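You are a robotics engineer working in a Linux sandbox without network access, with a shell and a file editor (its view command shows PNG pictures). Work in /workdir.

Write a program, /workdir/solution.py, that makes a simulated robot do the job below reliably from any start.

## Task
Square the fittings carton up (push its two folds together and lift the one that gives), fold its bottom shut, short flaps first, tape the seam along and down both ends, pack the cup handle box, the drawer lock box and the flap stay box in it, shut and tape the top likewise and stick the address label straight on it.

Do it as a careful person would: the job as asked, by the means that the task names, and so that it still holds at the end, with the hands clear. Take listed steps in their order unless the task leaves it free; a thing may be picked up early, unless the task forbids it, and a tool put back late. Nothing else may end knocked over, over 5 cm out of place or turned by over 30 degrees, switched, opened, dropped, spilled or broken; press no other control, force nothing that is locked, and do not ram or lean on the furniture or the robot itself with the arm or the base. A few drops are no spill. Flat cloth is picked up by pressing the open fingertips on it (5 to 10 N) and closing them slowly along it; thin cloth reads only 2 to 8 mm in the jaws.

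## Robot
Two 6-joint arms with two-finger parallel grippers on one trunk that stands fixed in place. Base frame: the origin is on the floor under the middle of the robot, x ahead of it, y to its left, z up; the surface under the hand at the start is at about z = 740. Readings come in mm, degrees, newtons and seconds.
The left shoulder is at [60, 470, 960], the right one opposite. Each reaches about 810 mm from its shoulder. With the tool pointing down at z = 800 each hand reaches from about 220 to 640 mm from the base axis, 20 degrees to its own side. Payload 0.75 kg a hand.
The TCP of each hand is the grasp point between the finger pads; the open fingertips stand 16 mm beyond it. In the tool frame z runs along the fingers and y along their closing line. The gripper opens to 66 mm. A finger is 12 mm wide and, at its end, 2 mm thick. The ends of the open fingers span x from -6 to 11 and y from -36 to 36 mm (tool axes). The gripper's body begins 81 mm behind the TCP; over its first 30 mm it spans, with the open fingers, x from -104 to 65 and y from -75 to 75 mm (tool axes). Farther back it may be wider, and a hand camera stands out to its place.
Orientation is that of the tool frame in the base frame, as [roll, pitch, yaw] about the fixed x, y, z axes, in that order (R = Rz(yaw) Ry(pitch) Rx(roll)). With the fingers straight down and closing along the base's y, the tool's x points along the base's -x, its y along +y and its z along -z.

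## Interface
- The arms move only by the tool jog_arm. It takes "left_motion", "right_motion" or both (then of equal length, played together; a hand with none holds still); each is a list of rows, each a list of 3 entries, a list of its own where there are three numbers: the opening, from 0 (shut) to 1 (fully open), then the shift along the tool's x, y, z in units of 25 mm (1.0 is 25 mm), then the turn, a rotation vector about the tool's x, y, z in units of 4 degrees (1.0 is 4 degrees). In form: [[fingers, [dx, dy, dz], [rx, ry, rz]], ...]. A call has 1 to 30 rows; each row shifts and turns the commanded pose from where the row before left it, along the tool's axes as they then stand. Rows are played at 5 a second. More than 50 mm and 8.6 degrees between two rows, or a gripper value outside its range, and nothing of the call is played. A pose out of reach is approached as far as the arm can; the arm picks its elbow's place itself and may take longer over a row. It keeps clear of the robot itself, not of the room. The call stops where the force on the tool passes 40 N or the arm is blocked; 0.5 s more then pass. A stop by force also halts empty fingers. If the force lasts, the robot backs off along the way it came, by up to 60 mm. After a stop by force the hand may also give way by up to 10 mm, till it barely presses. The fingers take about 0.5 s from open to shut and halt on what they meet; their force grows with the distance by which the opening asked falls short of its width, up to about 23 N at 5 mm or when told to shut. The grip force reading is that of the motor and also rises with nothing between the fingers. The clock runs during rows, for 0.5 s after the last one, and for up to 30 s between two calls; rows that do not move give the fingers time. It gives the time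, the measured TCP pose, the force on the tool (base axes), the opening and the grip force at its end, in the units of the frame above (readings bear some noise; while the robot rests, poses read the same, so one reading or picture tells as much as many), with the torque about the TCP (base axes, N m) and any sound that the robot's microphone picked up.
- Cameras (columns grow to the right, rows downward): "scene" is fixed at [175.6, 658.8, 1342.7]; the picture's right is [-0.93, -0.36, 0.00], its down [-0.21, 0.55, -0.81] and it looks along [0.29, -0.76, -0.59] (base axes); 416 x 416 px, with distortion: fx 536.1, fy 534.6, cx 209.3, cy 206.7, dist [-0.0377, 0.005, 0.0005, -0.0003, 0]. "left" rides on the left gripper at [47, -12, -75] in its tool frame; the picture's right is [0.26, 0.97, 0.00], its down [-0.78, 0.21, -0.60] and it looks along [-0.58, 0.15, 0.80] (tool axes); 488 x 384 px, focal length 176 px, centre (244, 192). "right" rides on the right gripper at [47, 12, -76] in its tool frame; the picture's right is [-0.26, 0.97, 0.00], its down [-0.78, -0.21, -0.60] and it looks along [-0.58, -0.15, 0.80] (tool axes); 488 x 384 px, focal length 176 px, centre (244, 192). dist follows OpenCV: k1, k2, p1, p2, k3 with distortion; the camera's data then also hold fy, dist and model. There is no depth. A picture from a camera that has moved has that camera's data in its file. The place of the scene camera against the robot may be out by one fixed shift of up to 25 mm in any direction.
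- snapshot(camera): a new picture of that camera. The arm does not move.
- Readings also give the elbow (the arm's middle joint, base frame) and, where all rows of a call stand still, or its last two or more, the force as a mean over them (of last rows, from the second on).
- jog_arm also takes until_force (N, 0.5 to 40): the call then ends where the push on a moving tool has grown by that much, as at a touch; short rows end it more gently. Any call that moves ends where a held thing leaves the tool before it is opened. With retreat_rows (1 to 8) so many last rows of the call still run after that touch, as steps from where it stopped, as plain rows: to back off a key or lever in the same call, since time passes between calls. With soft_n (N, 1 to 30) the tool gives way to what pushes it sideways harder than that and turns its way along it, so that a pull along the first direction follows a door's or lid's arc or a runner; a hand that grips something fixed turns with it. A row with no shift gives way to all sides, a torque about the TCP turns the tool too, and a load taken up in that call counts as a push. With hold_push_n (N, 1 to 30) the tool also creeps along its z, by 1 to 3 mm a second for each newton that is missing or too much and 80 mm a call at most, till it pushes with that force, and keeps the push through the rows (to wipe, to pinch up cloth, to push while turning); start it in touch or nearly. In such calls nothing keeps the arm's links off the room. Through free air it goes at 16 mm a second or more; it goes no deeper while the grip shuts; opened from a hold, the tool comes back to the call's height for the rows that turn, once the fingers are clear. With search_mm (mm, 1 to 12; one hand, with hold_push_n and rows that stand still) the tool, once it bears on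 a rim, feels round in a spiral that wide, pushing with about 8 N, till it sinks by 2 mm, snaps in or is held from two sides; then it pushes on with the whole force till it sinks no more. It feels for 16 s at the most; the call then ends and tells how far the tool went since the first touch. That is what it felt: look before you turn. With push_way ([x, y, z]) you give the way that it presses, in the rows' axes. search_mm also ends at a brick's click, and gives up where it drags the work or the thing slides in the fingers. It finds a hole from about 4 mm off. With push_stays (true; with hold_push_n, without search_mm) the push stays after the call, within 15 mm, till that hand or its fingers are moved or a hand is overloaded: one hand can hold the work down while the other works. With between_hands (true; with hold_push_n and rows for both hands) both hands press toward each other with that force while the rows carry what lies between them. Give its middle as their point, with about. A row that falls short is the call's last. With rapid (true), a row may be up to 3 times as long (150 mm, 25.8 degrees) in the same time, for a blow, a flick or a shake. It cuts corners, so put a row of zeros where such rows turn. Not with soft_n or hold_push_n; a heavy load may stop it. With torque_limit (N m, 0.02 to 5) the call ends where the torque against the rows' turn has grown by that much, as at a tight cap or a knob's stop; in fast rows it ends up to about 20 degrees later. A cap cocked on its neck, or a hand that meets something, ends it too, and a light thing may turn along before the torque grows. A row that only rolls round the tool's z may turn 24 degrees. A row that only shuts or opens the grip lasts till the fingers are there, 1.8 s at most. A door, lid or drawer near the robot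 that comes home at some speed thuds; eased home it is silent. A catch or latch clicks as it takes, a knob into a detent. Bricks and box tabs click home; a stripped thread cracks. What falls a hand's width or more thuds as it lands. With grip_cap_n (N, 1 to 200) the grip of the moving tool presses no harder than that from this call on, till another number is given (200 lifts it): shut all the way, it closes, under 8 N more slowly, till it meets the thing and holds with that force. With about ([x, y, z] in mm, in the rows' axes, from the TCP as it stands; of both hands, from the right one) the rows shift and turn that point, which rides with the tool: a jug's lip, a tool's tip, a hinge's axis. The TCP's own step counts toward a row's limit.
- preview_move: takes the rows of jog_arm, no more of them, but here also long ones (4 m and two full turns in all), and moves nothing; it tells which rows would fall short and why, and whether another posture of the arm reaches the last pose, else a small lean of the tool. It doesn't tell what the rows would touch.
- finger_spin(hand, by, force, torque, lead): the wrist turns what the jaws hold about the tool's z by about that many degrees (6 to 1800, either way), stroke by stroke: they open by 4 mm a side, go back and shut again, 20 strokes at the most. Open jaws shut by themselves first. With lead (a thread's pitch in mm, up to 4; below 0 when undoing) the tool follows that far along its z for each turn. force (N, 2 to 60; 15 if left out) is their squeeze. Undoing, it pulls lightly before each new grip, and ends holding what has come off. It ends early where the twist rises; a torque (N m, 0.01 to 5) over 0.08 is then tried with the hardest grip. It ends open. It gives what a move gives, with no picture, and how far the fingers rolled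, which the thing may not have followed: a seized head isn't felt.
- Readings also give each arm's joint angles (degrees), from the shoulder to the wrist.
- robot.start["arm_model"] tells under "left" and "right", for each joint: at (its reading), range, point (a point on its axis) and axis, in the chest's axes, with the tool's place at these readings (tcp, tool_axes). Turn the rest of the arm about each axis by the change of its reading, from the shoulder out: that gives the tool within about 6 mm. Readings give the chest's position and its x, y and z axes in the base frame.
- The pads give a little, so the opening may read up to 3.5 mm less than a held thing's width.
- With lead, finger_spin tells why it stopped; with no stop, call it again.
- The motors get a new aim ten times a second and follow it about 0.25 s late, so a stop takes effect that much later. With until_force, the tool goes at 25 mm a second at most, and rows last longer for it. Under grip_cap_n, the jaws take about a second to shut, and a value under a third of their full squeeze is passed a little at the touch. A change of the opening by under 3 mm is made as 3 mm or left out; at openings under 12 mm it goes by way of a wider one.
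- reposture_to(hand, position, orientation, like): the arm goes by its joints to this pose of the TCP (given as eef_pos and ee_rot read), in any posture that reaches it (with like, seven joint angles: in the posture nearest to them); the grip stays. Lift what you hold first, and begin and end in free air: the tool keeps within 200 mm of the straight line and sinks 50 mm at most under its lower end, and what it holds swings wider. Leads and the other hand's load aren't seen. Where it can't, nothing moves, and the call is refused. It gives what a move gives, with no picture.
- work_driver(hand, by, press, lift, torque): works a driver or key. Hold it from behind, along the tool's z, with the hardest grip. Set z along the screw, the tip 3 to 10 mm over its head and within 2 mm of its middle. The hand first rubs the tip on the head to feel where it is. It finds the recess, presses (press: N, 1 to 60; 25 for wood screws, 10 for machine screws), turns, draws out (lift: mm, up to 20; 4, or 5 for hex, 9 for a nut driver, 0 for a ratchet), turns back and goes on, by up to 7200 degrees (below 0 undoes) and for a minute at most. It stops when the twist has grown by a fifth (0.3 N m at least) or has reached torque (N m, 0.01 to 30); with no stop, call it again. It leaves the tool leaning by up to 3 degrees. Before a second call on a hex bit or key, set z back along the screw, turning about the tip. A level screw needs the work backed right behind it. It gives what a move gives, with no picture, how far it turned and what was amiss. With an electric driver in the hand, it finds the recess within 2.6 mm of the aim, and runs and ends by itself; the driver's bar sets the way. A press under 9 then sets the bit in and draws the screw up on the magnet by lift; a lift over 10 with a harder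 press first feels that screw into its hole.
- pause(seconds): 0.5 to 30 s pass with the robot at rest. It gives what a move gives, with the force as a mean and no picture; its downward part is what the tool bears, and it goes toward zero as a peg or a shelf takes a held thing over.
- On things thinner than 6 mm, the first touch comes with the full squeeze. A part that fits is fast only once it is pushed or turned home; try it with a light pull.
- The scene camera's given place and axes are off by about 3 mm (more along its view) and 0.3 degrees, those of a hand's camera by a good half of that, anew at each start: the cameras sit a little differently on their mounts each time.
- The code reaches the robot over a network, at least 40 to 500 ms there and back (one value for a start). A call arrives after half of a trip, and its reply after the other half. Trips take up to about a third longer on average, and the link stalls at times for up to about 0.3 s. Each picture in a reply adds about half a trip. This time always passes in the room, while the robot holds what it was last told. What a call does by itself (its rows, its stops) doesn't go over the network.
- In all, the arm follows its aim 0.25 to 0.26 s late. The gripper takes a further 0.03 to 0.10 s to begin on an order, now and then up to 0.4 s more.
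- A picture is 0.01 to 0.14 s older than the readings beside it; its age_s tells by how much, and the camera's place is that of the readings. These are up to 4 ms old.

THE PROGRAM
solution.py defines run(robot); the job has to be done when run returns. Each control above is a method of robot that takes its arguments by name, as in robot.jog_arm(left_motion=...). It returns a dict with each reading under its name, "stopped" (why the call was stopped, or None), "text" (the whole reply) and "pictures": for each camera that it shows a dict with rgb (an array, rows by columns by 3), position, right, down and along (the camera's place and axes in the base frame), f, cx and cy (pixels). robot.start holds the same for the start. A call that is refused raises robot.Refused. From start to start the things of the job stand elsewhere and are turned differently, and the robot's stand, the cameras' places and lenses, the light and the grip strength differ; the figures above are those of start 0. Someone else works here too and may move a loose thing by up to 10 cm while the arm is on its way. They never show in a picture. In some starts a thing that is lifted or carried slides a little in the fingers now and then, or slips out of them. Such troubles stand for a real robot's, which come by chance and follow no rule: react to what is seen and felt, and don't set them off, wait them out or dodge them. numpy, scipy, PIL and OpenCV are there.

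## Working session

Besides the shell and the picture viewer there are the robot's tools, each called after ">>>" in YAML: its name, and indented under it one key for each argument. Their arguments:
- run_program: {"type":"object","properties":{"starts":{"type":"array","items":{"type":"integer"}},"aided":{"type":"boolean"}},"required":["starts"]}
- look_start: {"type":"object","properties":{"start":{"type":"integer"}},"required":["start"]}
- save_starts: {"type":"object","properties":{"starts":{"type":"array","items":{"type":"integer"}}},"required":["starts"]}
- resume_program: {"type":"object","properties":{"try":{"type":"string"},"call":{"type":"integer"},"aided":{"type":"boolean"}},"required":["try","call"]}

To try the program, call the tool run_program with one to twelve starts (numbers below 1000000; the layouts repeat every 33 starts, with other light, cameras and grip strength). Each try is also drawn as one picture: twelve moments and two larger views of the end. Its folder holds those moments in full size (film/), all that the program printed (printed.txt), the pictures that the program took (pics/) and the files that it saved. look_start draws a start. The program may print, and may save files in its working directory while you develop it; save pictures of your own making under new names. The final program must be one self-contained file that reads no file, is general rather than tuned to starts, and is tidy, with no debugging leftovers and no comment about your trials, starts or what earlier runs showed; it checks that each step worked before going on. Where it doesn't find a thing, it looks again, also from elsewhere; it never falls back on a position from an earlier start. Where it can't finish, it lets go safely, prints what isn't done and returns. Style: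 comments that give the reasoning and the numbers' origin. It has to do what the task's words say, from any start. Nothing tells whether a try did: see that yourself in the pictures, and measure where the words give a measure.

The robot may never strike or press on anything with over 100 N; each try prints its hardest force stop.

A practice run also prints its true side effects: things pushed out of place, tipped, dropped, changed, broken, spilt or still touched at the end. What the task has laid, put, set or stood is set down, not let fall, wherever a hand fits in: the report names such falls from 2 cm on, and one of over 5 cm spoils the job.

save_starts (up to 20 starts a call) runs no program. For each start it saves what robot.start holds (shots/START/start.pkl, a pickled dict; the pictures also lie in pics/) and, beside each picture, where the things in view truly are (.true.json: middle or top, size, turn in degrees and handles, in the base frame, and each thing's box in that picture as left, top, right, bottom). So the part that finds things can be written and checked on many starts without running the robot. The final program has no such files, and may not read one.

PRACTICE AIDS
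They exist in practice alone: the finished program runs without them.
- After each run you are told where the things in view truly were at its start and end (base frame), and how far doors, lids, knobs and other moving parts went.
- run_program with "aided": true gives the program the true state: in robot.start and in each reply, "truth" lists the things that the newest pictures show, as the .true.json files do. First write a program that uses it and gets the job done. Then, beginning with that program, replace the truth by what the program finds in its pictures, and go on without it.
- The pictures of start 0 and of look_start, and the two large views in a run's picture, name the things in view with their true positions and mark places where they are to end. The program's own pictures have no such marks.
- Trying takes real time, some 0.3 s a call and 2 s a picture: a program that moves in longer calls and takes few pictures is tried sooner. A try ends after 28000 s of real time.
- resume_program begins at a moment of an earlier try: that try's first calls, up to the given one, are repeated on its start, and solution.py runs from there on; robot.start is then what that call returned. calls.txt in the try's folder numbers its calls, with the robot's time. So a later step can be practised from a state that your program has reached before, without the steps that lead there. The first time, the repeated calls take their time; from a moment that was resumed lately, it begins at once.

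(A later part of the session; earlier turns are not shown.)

```bash
cd /workdir; cat src/3_things.py src/5_carton.py
```

```text
# ---------------------------------------------------------------- the things and their shapes

CORNERS = np.array(list(product((-0.5, 0.5), repeat=3)))
RING = np.array([(cos(a), sin(a), z) for a in range(0, 360, 15) for z in (-0.5, 0.5)])
BOXES = {"blue": (85, 52, 40), "red": (90, 45, 35), "green": (100, 55, 42)}   # in the order of packing
BOX_NAMES = {"blue": "drawer lock box", "red": "flap stay box", "green": "cup handle box"}


def placed(parts, p, R):
    return [p + corners @ R.T for corners in parts]


class Block(NamedTuple):
    """A cuboid that stands on the table, its length along the yaw."""
    x: float
    y: float
    yaw: float
    length: float
    width: float
    height: float

    def at(self, along=0.0, across=0.0, z=TABLE):
        return point(self, z) + heading(self.yaw) * along + heading(self.yaw + 90) * across

    def corners(self):
        return self.at(z=TABLE + self.height / 2) + CORNERS * self[3:] @ turn(Z, self.yaw).T

    def rim(self):
        """Points round its foot."""
        return np.array([self.at(a * self.length, b * self.width) for side in (-0.5, 0.5)
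                         for share in np.linspace(-0.5, 0.5, 9) for a, b in ((side, share), (share, side))])

    def distance(self, points):
        beyond = np.abs((points - self.at(z=TABLE + self.height / 2)) @ turn(Z, self.yaw)) - np.divide(self[3:], 2)
        return float(np.linalg.norm(np.maximum(beyond, 0), axis=-1).min())


# Points on the outside of a hand, from the fingertips: a finger's wedge, with the jaws shut, and the rest.
FINGER = np.array([(x * (8 + 0.35 * back), 3 + 0.4 * back, -back) for back in range(0, 73, 8) for x in (-1, 0, 1)])
HAND = np.array([*product((0, 43), range(-75, 76, 25), [-97]),                 # the fingers' rail
                 *product([65], (-25, 25), [-97]),                             # the camera
                 *product([-104], (-22, 22), (-116, -156)),                    # the housing opposite it
                 *product((-30, 30), (-30, 30), (-140, -180, -220, -245))])    # the wrist


def hand(aims):
    return np.concatenate([aim.p + points @ aim.R.T for aim in aims
                           for finger in [FINGER + Y * aim.gap / 2] for points in (finger, finger * (1, -1, 1), HAND)])


# The carton's walls are 220 and 150 long and 101 high; the flaps are 76 deep and the board 3 thick.
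LONG, SHORT, FLAP = 220.0, 150.0, 76.0
HINGE_LONG, HINGE_SHORT = 50.5, 47.0   # from the walls' middle
STRAIGHT, SHUT = (0, 0, 0), (90, 90, 90)


def carton_parts(shear, upper, lower):
    """Walls and flaps round the z axis, the long walls along x. Shear is the angle at the first fold:
    0 flat, 90 square. upper and lower tell how far the short flaps and each long one are folded."""
    slant = SHORT * heading(180 - shear)
    folds = np.array([X * LONG, X * LONG + slant, slant, 0 * X]) - (X * LONG + slant) / 2
    parts = [folds]   # what is seen through the tube takes on its colour, so it counts as closed
    for k in range(4):
        a, b = folds[k], folds[(k + 1) % 4]
        along = unit(b - a)
        out, hinge = np.array([along[1], -along[0], 0]), HINGE_LONG if k % 2 else HINGE_SHORT
        middle, length = (a + b) / 2 + 1.5 * out, size(b - a)
        parts.append(middle + CORNERS @ [along * (length + 3), out * 3, Z * 2 * hinge])
        for up, angles in ((Z, upper), (-Z, lower)):
            angle = angles[(0, 1, 0, 2)[k]]
            way, face = up * cos(angle) - out * sin(angle), out * cos(angle) + up * sin(angle)
            parts.append(middle + up * hinge + way * FLAP / 2 + CORNERS @ [along * (length - 4), face * 3, way * FLAP])
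    return parts


class Carton(NamedTuple):
    """The carton, with its long walls along the yaw. It stands with one end up, or it lies on a long
    wall: then `upper` is the end that points away from the robot when the yaw is 90."""
    x: float
    y: float
    yaw: float
    shear: float = 90.0
    short: float = 0.0        # how far the upper flaps are folded
    long_left: float = 0.0
    long_right: float = 0.0
    lying: float = 0.0
    lower_shut: float = 0.0

    @property
    def u(self):
        return heading(self.yaw)

    @property
    def n(self):
        return heading(self.yaw - 90)

    @property
    def middle(self):
        """The middle of the walls."""
        if self.lying:
            return point(self, TABLE + 3.5 + SHORT / 2 * sin(self.shear))
        return point(self, TABLE + (52.5 if self.lower_shut else 126.0))

    @property
    def top(self):
        """The middle of the upper end, once that is shut."""
        return self.middle + Z * (HINGE_LONG + 3.5)

    def block(self):
        """What it takes up of the room, flaps and all."""
        corners = (np.concatenate(self.parts()) - point(self, TABLE)) @ turn(Z, self.yaw)
        return Block(*self[:3], *2 * np.abs(corners[:, :2]).max(0), corners[:, 2].max())

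    def parts(self):
        R = np.column_stack([self.u, Z, self.n]) if self.lying else turn(Z, self.yaw)
        return placed(carton_parts(self.shear, self[4:7], SHUT if self.lower_shut else STRAIGHT), self.middle, R)

    def put(self, xy, yaw):
        return self._replace(x=xy[0], y=xy[1], yaw=yaw)

    def towards(self, goal, share):
        x, y, yaw = np.add(self[:3], np.subtract(goal[:3], self[:3]) * share)
        return self.put((x, y), yaw)


# The tape gun in its own axes: from the handle's middle, x to the head, y to the side of the roll.
GUN = [CORNERS * (124, 20, 30) + (5, 0, 0), RING * (52, 52, 48) + (133, 26.5, 0)]
ROLLER = np.array([236.0, -32.5, 0])


class Gun(NamedTuple):
    """The tape gun on the table; `side` is 1 with the roll on its left, -1 when it is turned over."""
    x: float
    y: float
    yaw: float
    side: float = 1.0

    def pose(self):
        return point(self, TABLE + 29), turn(Z, self.yaw) @ np.diag([1, self.side, self.side])

    def blocks(self):
        p, R = self.pose()
        return [Block(*(p + R @ middle)[:2], self.yaw, *sides) for middle, sides in (((3, 0, 0), (130, 20, 45)), ((160, 18, 0), (180, 130, 58)))]


def feeder_shape(numbers):
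    """The dark feeder, 118 by 120 and 73 high, hidden in part by the label that sticks out at its front."""
    feeder = Block(*numbers, 116, 118, 73)
    return [feeder.corners()], [feeder.at(-26, 0, 815.5) + CORNERS * (114, 76, 0) @ turn(Z, feeder.yaw).T]


# ---------------------------------------------------------------- finding them

def find_table(views):
    """The table's near edge (x) and left edge (y): beyond them it is dark or coloured.
    What lies in the robot's shadow or out of sight isn't counted on."""
    grid, votes = level_grid((130, 560), (-450, 600), TABLE), -0.1
    for view in views:
        pale = np.where(view.saturation > 0.22, -1, np.clip((view.light - 0.52) / 0.1, -1, 1))
        votes += view.sample(np.where(view.evidence("card", *BOXES) > 0, 0.1, pale), grid)
    votes = np.clip(votes, -1, 1)
    near = np.cumsum(votes[:140].sum(0)).argmin()
    left = np.cumsum(votes[:, near:].sum(1)).argmax()
    return grid[left, near, :2]


def find_feeder(views, xs, ys):
    match = Match(views, [view.darkness() for view in views], feeder_shape)
    numbers = max((match.best([(*xy, yaw) for yaw in range(-45, 46, 15)], (10, 10, 8), 2)
                   for xy in match.spots(45, 110, 4, xs, ys)), key=match.agreement)
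    demand(match.agreement(numbers) > 0.5, "the label feeder isn't to be seen")
    return Block(*numbers, 118, 120, 75)


def find_box(views, colour, feeder, near=None):
    """A box on any of its faces; close to `near`, if that is given."""
    length, width, height = BOXES[colour]
    behind = np.concatenate(feeder_shape(feeder[:3]))
    match = Match(views, [view.evidence(colour, filled=True, behind=behind) for view in views], lambda box: ([Block(*box).corners()],))
    if near:
        found = [match.refine(near, (6, 6, 6, 0, 0, 0))]
    else:
        faces = ((length, width, height), (length, height, width), (width, height, length))
        found = [match.best([(*xy, yaw, *face) for yaw in range(0, 180, 30)], (8, 8, 15, 0, 0, 0), 2)
                 for xy in match.spots(20, 60) for face in faces]
    box = max(found, key=match.agreement)
    demand(match.agreement(box) > 0.6, f"the {BOX_NAMES[colour]} isn't to be seen")
    return Block(*box)


def find_gun(views, near=None):
    match = Match(views, [view.evidence("red", "tape") for view in views], lambda gun: (placed(GUN, *Gun(*gun).pose()),))
    if near:
        gun = match.refine(near, (6, 6, 3, 0))
    else:   # the roll is what shows most
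        gun = match.best([(*(xy - heading(yaw)[:2] * 125), yaw, side) for xy in match.spots(30, 100)
                          for yaw in range(0, 360, 20) for side in (1, -1)], (15, 15, 8, 0), 6)
    demand(match.agreement(gun) > 0.7, "the tape gun isn't to be seen")
    return Gun(gun[0], gun[1], wrap(gun[2]), gun[3])


def find_carton(views, *expected):
    """The carton in one of the expected states, near its expected place or else anywhere."""
    match = Match(views, [view.evidence("card") for view in views], lambda carton: (Carton(*carton).parts(),))

    def spread(carton):   # only long flaps that have been creased and aren't taped can stand at any angle
        loose = 8 * (10 < carton.long_left < 80)
        return 8, 8, 4, 0 if carton.lower_shut or carton.long_left > 80 else 4, 0, loose, loose, 0, 0

    # From its ends, a lying tube that leans one way looks much like one that leans the other.
    expected += tuple(carton._replace(shear=60) for carton in expected if carton.lying and carton.shear > 70 and not carton.lower_shut)
    found = [match.refine(carton, spread(carton)) for carton in expected]
    if max(map(match.agreement, found)) < 0.9:
        found += [match.best([carton.put(xy, carton.yaw + by) for xy in match.spots(40, 200, 2) for by in range(-90, 90, 20)],
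                             np.multiply(spread(carton), 2)) for carton in expected]
    carton = max(found, key=match.agreement)
    demand(match.agreement(carton) > 0.8, "the carton isn't to be seen as it should be")
    return Carton(*carton)


def find_flat_carton(views):
    """The flat carton, its yaw towards the fold that has the short wall on top. The outline is the same
    either way round; the slots between the flaps, 150 from that fold, tell which."""
    carton = find_carton(views, Carton(400, -250, 90, shear=3, lying=1))

    def slots(side):
        grid = np.array([[point(carton, 751) + carton.u * side * along + carton.n * across for along in range(25, 46)]
                         for across in (*range(-120, -60, 4), *range(60, 120, 4))])
        lights = [view.sample(view.light, grid) for view in views]
        return np.mean([1 - row.min() / np.median(row) for light in lights for row in light if row.min() > 0])

    return carton if slots(1) > slots(-1) else carton._replace(yaw=carton.yaw + 180)


def still_there(views, carton):
    match = Match(views, [view.evidence("card") for view in views], lambda carton: (Carton(*carton).parts(),))
    seen = match.refine(carton, (6, 6, 3, 0, 0, 0, 0, 0, 0), 1)
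    return match.agreement(seen) > 0.85 and size((seen - carton)[:3] * (1, 1, 2)) < 12


TOUCH = 746.0   # leaning fingertips touch the table at this height


def route(script, arm):
    return [aim for plan, _ in script for aim in plan.get(arm, ())]


def shifted(script, by):
    return [({arm: [aim.moved(by.get(arm, 0)) for aim in aims] for arm, aims in plan.items()}, mm) for plan, mm in script]


class Folder(Bench):
    """Moving and folding the carton. A script is a list of (plan, mm a row): its first plan leads through
    free air to just short of the carton. Scripts depend on the carton's place alone, so they also serve to
    find a place where the hands can do them."""

    guesses = ()   # the states that the carton may be in, if it has been touched since it was last seen

    def see(self):
        """Looks at the carton from both ends."""
        if self.guesses:
            block = self.guesses[0].block()
            target, way = block.at(z=TABLE + max(block.height - 70, 0)), np.clip(wrap(block.yaw - 100, 180) + 100, 70, 135)
            self.views = self.look({arm: self.vantage(arm, target, way + 90 + 90 * arm.side, 40) for arm in self.arms})
            self.carton, self.guesses = find_carton(self.views, *self.guesses), ()
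        return self.carton

    def fits(self, script):
        return script and all(self.clear(aims) and reachable(arm, aims, 4) for arm in self.arms if (aims := route(script, arm)))

    def suits(self, carton, *scripts):
        """It stands with its middle well on the table, touches nothing, and the hands can do these scripts."""
        rim = carton.block().rim()
        return (carton.x > self.near_edge + 80 and all(thing.distance(rim) > 8 for thing in self.obstacles())
                and all(self.fits(script(carton)) for script in scripts))

    def place_for(self, scripts, xy, yaw):
        """The place nearest to xy that suits with 8 mm to spare, which is how well the carton can be set down."""
        for shift in sorted(product(range(-60, 121, 10), range(-150, 151, 10)), key=size):
            if all(self.suits(self.carton.put(np.add(xy, shift) + spare, yaw), *scripts) for spare in ((8, 0), (-8, 0), (0, 8), (0, -8))):
                return self.carton.put(np.add(xy, shift), yaw)
        raise Hitch("there is no room to work on the carton")

    def in_place(self, scripts, xy, yaw):
        """Whether the carton lies well for these scripts. If not, it is moved towards a place where it does."""
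        carton = self.carton
        if abs(wrap(carton.yaw - yaw)) < 6 and self.suits(carton, *scripts):
            return True
        goal = self.place_for(scripts, xy, carton.yaw + wrap(yaw - carton.yaw))
        if carton.shear < 60 or carton.lower_shut and carton.long_left > 80:
            self.drag_carton(goal)
        elif carton.lying:
            self.work(self.carrying(carton, goal, (90, 90) if carton.lower_shut else (-90, -90), (0, 0), 25 * Z), goal)
        elif carton.long_left + carton.long_right > 20:
            self.work(self.carrying(carton, goal), goal)
        else:
            self.work(self.towing(carton, goal), goal)
        return False

    def begin(self, script, *outcomes):
        """Goes to the beginning of a script and makes sure that the carton is still there."""
        plan = script[0][0]
        self.rest(*(arm for arm in self.arms if arm not in plan))
        self.guesses = (self.carton,)
        self.body.enter({arm: route(script, arm) for arm in plan})
        self.approach(plan)
        demand(still_there(self.pictures(*plan), self.carton), "the carton has been moved")
        self.guesses = *outcomes, self.carton

    def perform(self, script, **options):
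        for plan, mm in script:
            self.move(plan, mm, 5, **options)

    def work(self, script, *outcomes):
        self.begin(script, *outcomes)
        self.perform(script[1:])

    # ---- moving it

    def drag_carton(self, goal):
        """Flat or shut, it is drawn by its top. Two hands turn it by 50 degrees at a time;
        if the left one can't reach, the right one fetches it."""
        carton, by = self.carton, np.clip(goal.yaw - self.carton.yaw, -50, 50)
        top, apart, across, force = (TABLE + 10, 100, 90 - by / 2, 5) if carton.lying else (carton.top[2], 75, carton.yaw, 12)
        goal = goal._replace(yaw=carton.yaw + by)
        middles = {share: carton.towards(goal, share).middle for share in np.linspace(0, 1, 5)}
        routes = {arm: self.pressing(arm, [middle + apart * arm.side * heading(across + by * share) for share, middle in middles.items()],
                                     top, tilts=(30, 45, 55, 15)) for arm in self.arms}
        if not all(routes.values()):
            routes, goal = {self.right: self.pressing(self.right, middles.values(), top)}, goal._replace(yaw=carton.yaw)
            demand(routes[self.right], "the carton is out of reach")
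        self.begin([({arm: [aims[0].moved(Z * 90)] for arm, aims in routes.items()}, 35)], goal)
        self.drag(routes, force)

    def towing(self, carton, goal):
        """The right hand pinches the near long flap. That turns an open carton without shearing it."""
        def pinch(share, up, gap):
            there = carton.towards(goal, share)
            return Aim(there.top - there.n * 77 + Z * (42 + up), lean(there.u, 0), gap)

        return [({self.right: [pinch(*station) for station in stations]}, mm) for stations, mm in (
            ([(0, 75, 40), (0, 45, 40)], 35), ([(0, 0, 40)], 15), ([(0, 0, 0)] * 3, 15),
            ([(share, 0.5, 0) for share in np.linspace(0, 1, 7)[1:]], 15), ([(1, 0, 33)] * 3, 15), ([(1, 70, 33)], 30))]

    def carrying(self, carton, goal, rolls=(0, 0), lifts=(32, 10), hold=np.zeros(3)):
        """The open fingertips of both hands clamp the short walls, `hold` off their middle, and slide the carton
        or roll it about the line between them, just clear of the table. The hands come in `lifts` off the level;
        from about 15 degrees on they hold far less well."""
        corners = np.concatenate(carton.parts()) - carton.middle - hold
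        end = goal.middle + turn(Z, goal.yaw - carton.yaw) @ turn(carton.u, rolls[1] - rolls[0]) @ hold

        def clamp(arm, share, up, apart, force=0):
            roll, lift = (a + (b - a) * share for a, b in (rolls, lifts))
            u, lowest = carton.towards(goal, share).u, (corners @ turn(carton.u, roll - rolls[0])[2]).min()
            p = point((carton.middle + hold) * (1 - share) + end * share, TABLE - lowest + up)
            return Aim(p + u * arm.side * apart, turn(u, roll) @ lean(-u * arm.side, 90 - lift), JAWS, -u * arm.side * force)

        up = 4 if rolls[0] == rolls[1] else 12
        return [(self.both(clamp, (0, 80, 150), (0, 0, 135)), 35),
                (self.both(clamp, (0, 0, 116), (0, 0, 112, 15)), 8),
                (self.both(clamp, *((share, up, 112, 15) for share in np.linspace(0, 1, 7))), 12),
                (self.both(clamp, (1, 0, 112, 15)), 6),
                (self.both(clamp, (1, 0, 112), (1, 0, 140)), 10),
                (self.both(clamp, (1, 110, 170)), 35)]

    def rolled(self, carton):
        """A quarter turn: the tube onto its top flaps, and once its bottom is taped, back and over onto that."""
        if carton.lying:
            return carton._replace(lying=0, shear=90, yaw=90)
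        return Carton(carton.x, carton.y, 90, lying=1, lower_shut=1)

    def rolling(self, carton, goal=None):
        """Fingertips spread along the 150 mm of the walls hold the open tube square; across them, it would fold up.
        When it lies it is held high, for the fingers' rail then stands on end."""
        hold = carton.lying * (25 * Z + 20 * carton.lower_shut * carton.n)
        first = -90 if carton.lying and not carton.lower_shut else 90
        return self.carrying(carton, goal or self.rolled(carton), (first, 0), (0, 12), hold)

    def roll(self):
        if self.in_place([self.rolling], (320, -165), 90):
            carton, rolled = self.carton, self.rolled(self.carton)
            # As it is stood up, it is also taken as far as can be towards the middle, where the flaps are folded.
            goals = [rolled.put((max(315, self.near_edge + 92), y), 90) for y in np.arange(-40, carton.y, -20) if carton.lying]
            goal = next((goal for goal in goals if self.suits(goal) and self.fits(self.rolling(carton, goal))), rolled)
            self.work(self.rolling(carton, goal), goal)

    # ---- squaring it

    def squaring(self, carton):
        """The left fingertips hold one fold on the table, the right ones push against the other and lift it.
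        The creases spring back by 45 degrees, so the walls are bent on to their stop at 135: the hands keep
        squeezing the two folds together while the carton rocks up on the fold between them."""
        u, first = carton.u, max(carton.shear - 5, 0)
        held = point(carton, TOUCH + 1.5) + u * (112 + 75 * cos(carton.shear))
        pivot = point(held - u * 222, 744)

        def press(arm, angle, inwards, up=0):
            if arm is self.left:
                return Aim(held - u * min(inwards if angle == first else 10, 10) + Z * up, lean(-u, 48), JAWS)
            return Aim(pivot + Z * (max(151 * sin(angle), 3.5) + up) + u * (inwards - 151 * cos(angle)), lean(u, 40), JAWS)

        def squeeze(arm, angle, rocked, lift, inwards=3, up=0):
            wall, foot = Z * sin(angle - rocked) - u * cos(angle - rocked), pivot - 12 * u - Z
            folds = foot + 222 * (u * cos(rocked) + Z * sin(rocked)) + 7 * wall, foot + 150 * wall
            along = unit(folds[1] - folds[0]) * inwards
            if arm is self.left:
                R = lean(-u, 90 - lift)
                return Aim(folds[0] + along + 6 * R[:, 0] + Z * up, R, JAWS)
            return Aim(folds[1] - along + Z * up / 3, lean(u, 40 + 0.7 * rocked), JAWS)

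        lifting = ((10, 20), (20, 20), (30, 20), (40, 15), (50, 5), (70, 0), (85, 0), (97, 0))
        return [(self.both(press, (first, -14, 120), (first, -14, 25)), 35),
                (self.both(press, (first, -14)), 8),
                (self.both(press, (first, 10)), 5),
                (self.both(press, *(station for station in lifting if station[0] > first)), 8),
                (self.both(squeeze, (104, 6, 33), (112, 12, 22), (122, 17, 12), (132, 21, 6), (137, 22, 5, 8)), 7),
                (self.both(squeeze, (125, 15, 14), (112, 7, 28), (100, 1, 38), (90, 0, 40, 0), (84, 0, 40, -10)), 7),
                (self.both(squeeze, (84, 0, 40, -55, 150)), 35)]

    def square(self):
        def opened(carton, shear=83):
            return carton.put(point(carton, 0) + carton.u * (75 * (cos(carton.shear) - cos(shear)) - 12), carton.yaw)._replace(shear=shear)

        if self.in_place([self.squaring, lambda carton: self.rolling(opened(carton))], (325, -230), 90):
            script = self.squaring(self.carton)
            self.begin(script, opened(self.carton), opened(self.carton, 35))
            if self.carton.shear < 15:
                # The folds are only 7 mm thick, so the fingertips feel for the table.
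                # Then they keep just off it: leaning as they do, they would dig in.
                self.bear({arm: aims[0] for arm, aims in script[1][0].items()}, 3)
                script = shifted(script, {arm: Z * (self.body.pose(arm)[0][2] - TOUCH) for arm in self.arms})
                self.approach({arm: [aims[0].moved(Z * 8), aims[0].moved(Z)] for arm, aims in script[1][0].items()}, mm=5)
            self.perform(script[2:] if self.carton.shear < 15 else script[1:])

    def truing(self, carton):
        """Fingers astride the two sharp corners of the standing tube push these together, 12 degrees past square."""
        def corner(arm, off, out=0, up=0):
            diagonal = carton.u * (LONG + SHORT * sin(off)) + carton.n * SHORT * cos(off) * (1 if carton.shear < 90 else -1)
            way = unit(diagonal) * arm.side
            return Aim(carton.middle + way * (size(diagonal) / 2 - 10 + out) + Z * (28 + up), lean(-way, 62), 30)

        off = abs(carton.shear - 90)
        return [(self.both(corner, (off, 50, 90), (off, 35)), 35),
                (self.both(corner, (off,), (-12,), (0, 10)), 6),
                (self.both(corner, (0, 35), (0, 60, 100)), 30)]

    def true_up(self):
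        if self.in_place([self.truing], (345, -150), 120 if self.carton.shear < 90 else 60):
            self.work(self.truing(self.carton), self.carton._replace(shear=90))

    # ---- folding the flaps

    def folding_short(self, carton):
        """Each hand's inner finger folds a short flap in. A flap springs back to about half the angle that it was
        bent to, so the jaws then straddle the wall and pinch the flap against it: from 160 degrees it ends level."""
        def straddle(arm, out, up, gap=48, tilt=0, push=np.zeros(2)):
            way = carton.u * arm.side
            R = turn(np.cross(Z, way), tilt)
            return Aim(carton.middle + way * out + Z * (HINGE_SHORT + up) + R @ way * gap / 2, R @ lean(carton.n, 0), gap,
                       -way * push[0] - Z * push[1])

        def fold(arm, angle):
            far, face = 50 - angle / 8, np.array([cos(angle), sin(angle)])
            return straddle(arm, *(111 - far * sin(angle), far * cos(angle)) + 4 * face, 48, 18 - angle / 7, 3 * face)

        return [(self.both(straddle, (165, 110, 48, 18), (140, 55, 48, 18)), 35),
                (self.both(straddle, (121, 50, 48, 18)), 10),
                (self.both(fold, *zip(range(15, 91, 15))), 10),
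                (self.both(straddle, (73, -10), (73, -33)), 8),
                (self.both(straddle, (86, -33, 30), *[(96, -33, 17)] * 3), 4),
                (self.both(straddle, (73, -33), (73, -33), (73, 37), (100, 110, 48, 20)), 10)]

    def fold_short_flaps(self):
        if self.in_place([self.folding_short], (325, -60), 90):
            self.work(self.folding_short(self.carton), self.carton._replace(short=88))

    def folding_long(self, carton):
        """Both long flaps at once, so that the pushes cancel: they take 7 N each, and the carton weighs about 1 N."""
        def fold(arm, angle, force, far, off=4):
            out = carton.n * arm.side
            way, face = Z * cos(angle) - out * sin(angle), out * cos(angle) + Z * sin(angle)
            return Aim(carton.middle + Z * HINGE_LONG + out * 77 + way * far + face * (off + angle / 30), lean(-Y * arm.side, 45), 0, -face * force)

        return [(self.both(fold, (0, 0, 125, 30), (0, 0, 62, 30)), 35),
                *((self.both(fold, (angle, 7.5 * min(angle / 12, 1), 64 - angle / 10)), 6) for angle in (0, 10, 18, 27, 38, 50, 63, 77, 90)),
                (self.both(fold, (90, 5, 55), (75, 4, 55), (60, 2, 55), (40, 0, 55, 8), (30, 0, 70, 40)), 10)]

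    def fold_long_flaps(self):
        """The carton is first turned to where it will be taped, for with these flaps folded it has no handle."""
        if self.in_place([self.folding_long, self.taping], (355, -115), 135):
            carton, extra = self.carton, 0.0
            script = self.folding_long(carton)
            self.begin(script, carton._replace(long_left=47, long_right=47))
            for plan, mm in script[1:-1]:
                # The left arm is pushed across its first joint, which is soft: it adds 0.14 N for each mm that it trails.
                self.move({**plan, self.left: [aim._replace(push=aim.push - carton.n * extra) for aim in plan[self.left]]}, mm)
                extra += 0.14 * self.body.lag(self.left) @ carton.n * self.left.aim.push.any()
            self.perform(script[-1:])
```

```bash
cd /workdir; cat src/7_run.py; cat dev.py; cat rs.sh lg.sh sl.sh
```

```text
# Where each box goes: along and across the carton, the floor's height there, the grip's distance from the box's
# middle, and the hand's tilt and roll. The short flaps swing down to 55 from the middle, so two boxes lie side by
# side there and the third on top of them. The tilt lifts the hand's housing over the long flap.
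PACKING = {"blue": (-27, 36, 747, 28, 20, 0), "red": (33, 36, 747, 28, 20, -4), "green": (0, 12, 786, 10, 0, 0)}


class Job(Taper):
    taped = labelled = False

    def __init__(self, robot):
        super().__init__(robot)
        self.boxes = {}

    def stowing(self, carton, colour):
        box, (along, across, floor, offset, tilt, roll) = self.boxes[colour], PACKING[colour]
        R = turn(carton.n, roll) @ lean(carton.n, tilt)
        height = floor + (box.length / 2 + offset) * sin(tilt) + (box.height - 5) * cos(tilt)
        aim = Aim(point(carton.middle + along * carton.u + across * carton.n, height) + TIPS * R[:, 2], R, 0)
        above, free = aim.moved(Z * (990 - height)), aim.opened(box.width + 8)
        return [({self.left: aims}, mm) for aims, mm in (
            ([Aim(above.p + 220 * carton.u, lean(heading(-40), 0), 0), above], 30), ([aim.moved(40 * Z)], 15), ([aim, aim], 6),
            ([free] * 3, 6), ([above.opened(free.gap)], 20))]

    def pack(self):
        colour, arm = next(iter(self.boxes)), self.left
        if self.in_place([lambda carton: self.stowing(carton, colour), self.folding_short], (305, -20), 90):
            self.rest(*self.arms)
            self.park(colour)
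            box, offset = self.boxes[colour], PACKING[colour][3]
            self.take(colour, min(self.packing_grips(colour, box), key=lambda way: abs(wrap(box.yaw + way + 20))), offset)
            script = self.stowing(self.carton, colour)
            self.move({arm: [arm.aim.moved(Z * 90), *script[0][0][arm]]}, 30, holding=box.width)
            self.body.trim(arm)
            self.pictures(arm)
            self.perform(script[1:3], holding=box.width)
            self.perform(script[3:])
            self.pictures(arm)
            del self.boxes[colour]
            self.guesses = (self.carton,)

    def peeling(self, pitch, side):
        way = heading(self.feeder.yaw)
        end = self.feeder.at(-83, 0, 815)
        return [({self.left: [pinch(end + along * way + up * Z, way, tilt, gap, side) for along, up, tilt, gap in stations]}, mm) for stations, mm in (
            ([(-60, 70, pitch + 10, 26), (-25, 10, pitch, 26)], 35), ([(-10, 0, pitch, 26), (14, -1, pitch, 26)], 8),
            ([(14, -1, pitch, 0)] * 4, 8), ([(-15, 5, pitch, 0)], 5), ([(-50, 50, pitch, 0), (-70, 130, 30, 0)], 8))]

    def labelling(self, carton, side):
        way = -carton.u
        end = carton.top + 33 * carton.n + 57 * way

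        def lay(angle, up=0, gap=0, back=0):
            return pinch(end - way * (100 * cos(angle) + back) + Z * (100 * sin(angle) + up), way, 50, gap, side)

        def dab(along, up, force=0):
            return Aim(end - along * way + up * Z, lean(heading(carton.yaw - 35), 35), 0, -force * Z)

        return [({self.left: [lay(60, 50), lay(60, 30)], self.right: [dab(-70, 90), dab(-50, 60)]}, 35),
                ({self.left: [lay(angle) for angle in (60, 48, 30, 15, 7)]}, 6),
                ({self.right: [dab(15, 28), dab(15, 2, 6)]}, 10),
                ({self.left: [lay(7, 0, 13)] * 3 + [lay(7, 2, 13, 35)]}, 4),
                ({self.left: [lay(7, 80, 13, 90)]}, 30),
                ({self.right: [dab(*station) for before, along in ((15, 45), (45, 75), (75, 102))
                               for station in ((before, 12), (along, 12), (along, 2, 8), (along, 2, 8))]}, 8),
                ({self.right: [dab(102, 12), dab(0, 90)]}, 30)]

    def label(self):
        arm = self.left
        ways = {(pitch, side): hand(aims) for pitch in (20, 27, 35, 42) for side in (1, -1)
                if reachable(arm, aims := route(self.peeling(pitch, side), arm), 10) and PLATE.distance(hand(aims)) > 4}

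        def way_past(carton):
            return next((way for way, swept in ways.items() if carton.block().distance(swept) > 8
                         and self.fits(self.labelling(carton, way[1]))), None)

        if way_past(self.carton) or self.in_place([lambda carton: way_past(carton) and self.labelling(carton, way_past(carton)[1])], (340, -150), 120):
            pitch, side = way_past(self.carton)
            self.rest(*self.arms)
            self.look({arm: self.vantage(arm, self.feeder.at(-40, 0, 815), self.feeder.yaw, 15, 150)})
            script = self.peeling(pitch, side)
            self.body.enter({arm: route(script, arm)})
            self.approach(script[0][0])
            self.pictures(arm)
            self.perform(script[1:])
            self.pictures(arm)
            script = self.labelling(self.carton, side)
            self.body.enter({arm: route(script, arm) for arm in self.arms})
            self.approach(script[0][0])
            self.pictures(*self.arms)
            self.perform(script[1:])
            self.guesses = (self.carton,)
            self.labelled = True

    def put_gun_back(self):
        self.rest(*self.arms)
        self.shift_gun(self.gun_home)
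        self.rest(self.right)

    def next_step(self):
        """What the carton, as it is seen, needs next."""
        carton = self.see()
        if carton.lying:
            self.taped = False
            return self.square if carton.shear < 70 else self.roll
        if carton.lower_shut and self.boxes:
            return self.pack
        if carton.short < 45:
            return self.true_up if abs(carton.shear - 90) > 7 else self.fold_short_flaps
        if min(carton.long_left, carton.long_right) < 20:
            return self.fold_long_flaps
        if not self.taped:
            return self.tape
        if not carton.lower_shut:
            return self.roll
        return None if self.labelled else self.label

    def prepare(self):
        self.attempt(self.survey)
        self.clear_the_way()
        self.rest(*self.arms)
        self.guesses = (self.carton,)

    def finish(self):
        for _ in range(60):
            step = self.attempt(self.next_step)
            if not step:
                return self.attempt(self.put_gun_back)
            try:
                step()
            except Hitch as hitch:
                print(f"{step.__name__.replace('_', ' ')}: {hitch}")
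                self.withdraw()
        raise Hitch("too many steps have gone wrong")


def pinch(p, way, pitch, gap, side):
    """The fingers point along `way` and down by the pitch, one above the other."""
    return Aim(p, frame(way * cos(pitch) - Z * sin(pitch), side * np.cross(Z, way)), gap)


def run(robot):
    job = Job(robot)
    try:
        job.prepare()
        job.finish()
    except Hitch as hitch:
        print(f"The job isn't done: {hitch}")
"""development harness around core.py: logs calls, pictures, truth; checkpoints for resume"""
import sys,os,pickle,glob,traceback,time
sys.path.insert(0,'/workdir')
import numpy as np, cv2, core
np.set_printoptions(precision=1,suppress=True,linewidth=160)
LOG=None; TAP=None
def say(*a):
    global LOG
    if LOG is None: LOG=open('log.txt','w',buffering=1)
    print(*a,file=LOG)
class Tap:
    def __init__(s,robot,n=0):
        global TAP; TAP=s
        s.robot=robot; s.start=robot.start; s.Refused=robot.Refused; s.n=n; s.truth={}; s.fresh={}; s.out=open('calls.pkl','wb'); s.note('start',{},s.start); s.body=None
        os.makedirs('my',exist_ok=True)
    def note(s,name,k,r):
        s.fresh={t['name']:t for t in r.get('truth') or []}; s.truth.update(s.fresh)
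        pickle.dump((s.n,name,k,r),s.out); s.out.flush()
    def __getattr__(s,name):
        def f(**k):
            try: r=getattr(s.robot,name)(**k)
            except s.Refused as e: say('   REFUSED',name,e); raise
            s.n+=1; s.note(name,k,r)
            if name=='snapshot': cv2.imwrite(f"my/{s.n:03d}_{k['camera']}.png",r['pictures'][k['camera']]['rgb'][:,:,::-1])
            if r.get('stopped'): say('   STOP',r['stopped'][:110])
            for key in r:
                if 'out of reach' in key or key=='heard': say('  ',key[:24],r[key])
            return r
        return f
def line(b,arms,tag=''):
    r=b.reply
    say(f"#{TAP.n} {tag}t{r['clock']:.0f}",' | '.join(f"{a.name[0]} {a.aim.p.round().astype(int)} e{b.lag(a).round().astype(int)} F{np.round(r.get(a.name+'_mean force',r[a.name+'_wrist_force'])).astype(int)} o{b.gap(a):.0f}" for a in arms))
_move=core.Body.move
def move(s,plan,*a,**k):
    try: return _move(s,plan,*a,**k)
    finally: line(s,list(plan))
core.Body.move=move
def load(run):
    d=run if os.path.isdir(run) else glob.glob(f'/workdir/runs/{run}*')[0]; f=open(d+'/calls.pkl','rb'); L=[]
    while True:
        try: L.append(pickle.load(f))
        except EOFError: return L

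# ---- job harness
def tstate():
    o=[]
    for n,t in sorted(TAP.fresh.items()):
        if 'now' in t: o.append(n.replace('fittings carton ','').replace(' flap','').replace(' bottom','B').replace(' top','T').replace(' wall','W')+'=%g'%round(t['now']))
    t=TAP.fresh.get('fittings carton inside')
    return (f"in{np.round(t['top']).astype(int)} {t['yaw']:.0f} " if t else '')+' '.join(x for x in o if not x.endswith(('=0','=-0')))
def logged(name,extra=None):
    f=getattr(core,name)
    def g(*a,**k):
        try: r=f(*a,**k)
        except core.Hitch as e: say('  ',name,'FAILED',e,AGREE[-1:]); overlay(name); raise
        say('  ',name,np.round(np.array(r,float),1),extra(a,r) if extra else ''); overlay(name); return r
    setattr(core,name,g)
def tr(n):
    t=TAP.truth.get(n); return f"true {t['handles'][0] if 'handles' in t else t['centre']} {t['yaw']} {t.get('tilt')}" if t else ''
AGREE=[]
_ag=core.Match.agreement
LASTM=[]
def ag(s,n): r=_ag(s,n); AGREE.append(r); LASTM[:]=[s,n]; return r
def overlay(name):
    if not LASTM or not TAP: return
    m,n=LASTM; ims=[]
    for v,l in list(zip(m.views,m.layers))[:4]:
        a=v.rgb[:,:,::-1].copy(); cv2.drawContours(a,cv2.findContours(v.outline(*m.shape(n)),cv2.RETR_LIST,cv2.CHAIN_APPROX_NONE)[0],-1,(0,255,0),1)
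        ims.append(np.vstack([a[::1],cv2.cvtColor(((l+1)*127).astype(np.uint8),cv2.COLOR_GRAY2BGR)]))
    cv2.imwrite(f'my/ov_{TAP.n:03d}_{name}.jpg',np.hstack(ims)); LASTM.clear()
core.Match.agreement=ag
REF=[]
_rf=core.Match.refine
def rf(s,g,*a,**k): r=_rf(s,g,*a,**k); REF.append((r-np.array(g,float))[:3].round(1)); return r
core.Match.refine=rf
last=lambda:'agree %.2f '%AGREE[-1]
logged('find_carton',lambda a,r:last()+tstate()); logged('find_box',lambda a,r:last()+a[1]+' '+tr(core.BOX_NAMES[a[1]])); logged('find_gun',lambda a,r:last()+tr('red tape gun'))
logged('find_feeder',lambda a,r:last()+tr('label feeder')); logged('find_table'); logged('calibrate'); logged('still_there',lambda a,r:last()+str(REF[-1]))
for n in ('find_label','tape_seen','held_gun','held_label'):
    if hasattr(core,n): logged(n,lambda a,r,n=n:(last() if AGREE else '')+tr('address label' if 'label' in n else 'red tape gun'))
def checkpoint(job,tag):
    b=job.body; r=b.robot; b.robot=None; reply=b.reply; b.reply={k:v for k,v in reply.items() if k!='pictures'}; views=job.__dict__.pop('views',None)
    os.makedirs('cp',exist_ok=True); pickle.dump(job,open(f'cp/{TAP.n}.pkl','wb')); b.robot=r; job.views=views
    say(f'== CP {TAP.n} {tag} t{reply["clock"]:.0f}')
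_next=core.Job.next_step; SEEN=[]
def next_step(s):
    checkpoint(s,''); r=_next(s); say('== STEP',r and r.__name__)
    SEEN.append(r and r.__name__)
    if r and (r.__name__ in STOP or TAP.n>LIMIT or (MAXH<3 and SEEN[-5:]==[r.__name__]*5)): raise SystemExit
    return r
next_step.__name__='next_step'; core.Job.next_step=next_step
_wd=core.Hands.withdraw; HITCHES=[]
def withdraw(s):
    say('== HITCH',repr(sys.exc_info()[1])); HITCHES.append(1)
    if len(HITCHES)>MAXH: raise SystemExit
    _wd(s)
core.Hands.withdraw=withdraw
STOP=(); LIMIT=10**6; MAXH=3
def run(robot,resume=None,stop=(),maxh=3,limit=10**6,then=None):
    global STOP,MAXH,LIMIT; STOP,MAXH,LIMIT=stop,maxh,limit
    try:
        if resume:
            job=pickle.load(open(glob.glob(f'/workdir/runs/{resume[0]}*/cp/{resume[1]}.pkl')[0],'rb')); job.body.robot=Tap(robot,resume[1])
            then(job) if then else job.finish()
        else: core.run(Tap(robot))
    except SystemExit: say('== stopped')
    except Exception: say(traceback.format_exc()[-600:])
#!/bin/bash
# rs.sh run call [extra args] : make solution.py resume
cd /workdir; ./build.sh; cat > solution.py <<F
import sys; sys.path.insert(0,'/workdir')
import dev
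def run(robot): dev.run(robot,resume=('$1',$2),${3:-maxh=0})
F
#!/bin/bash
# lg.sh [run] [first] [count] : condensed log
d=$(ls -d /workdir/runs/${1:-[0-9]}* | sort | tail -1); cat $d/log.txt | sed 's/  */ /g; s/\[ /[/g; s/\. / /g; s/\.\]/]/g; s/ o66//g' | cut -c1-150 | tail -n +${2:-1} | head -${3:-60}; echo "($(wc -l < $d/log.txt) lines)"
#!/bin/bash
# sl.sh [run] : only steps, finds, hitches
d=$(ls -d /workdir/runs/${1:-[0-9]}* | sort | tail -1); grep -v "^#\|still_there 1" $d/log.txt | sed 's/  */ /g; s/\[ /[/g; s/\. / /g; s/\.\]/]/g' | cut -c1-170 | tail -n +${2:-1} | head -${3:-60}
```

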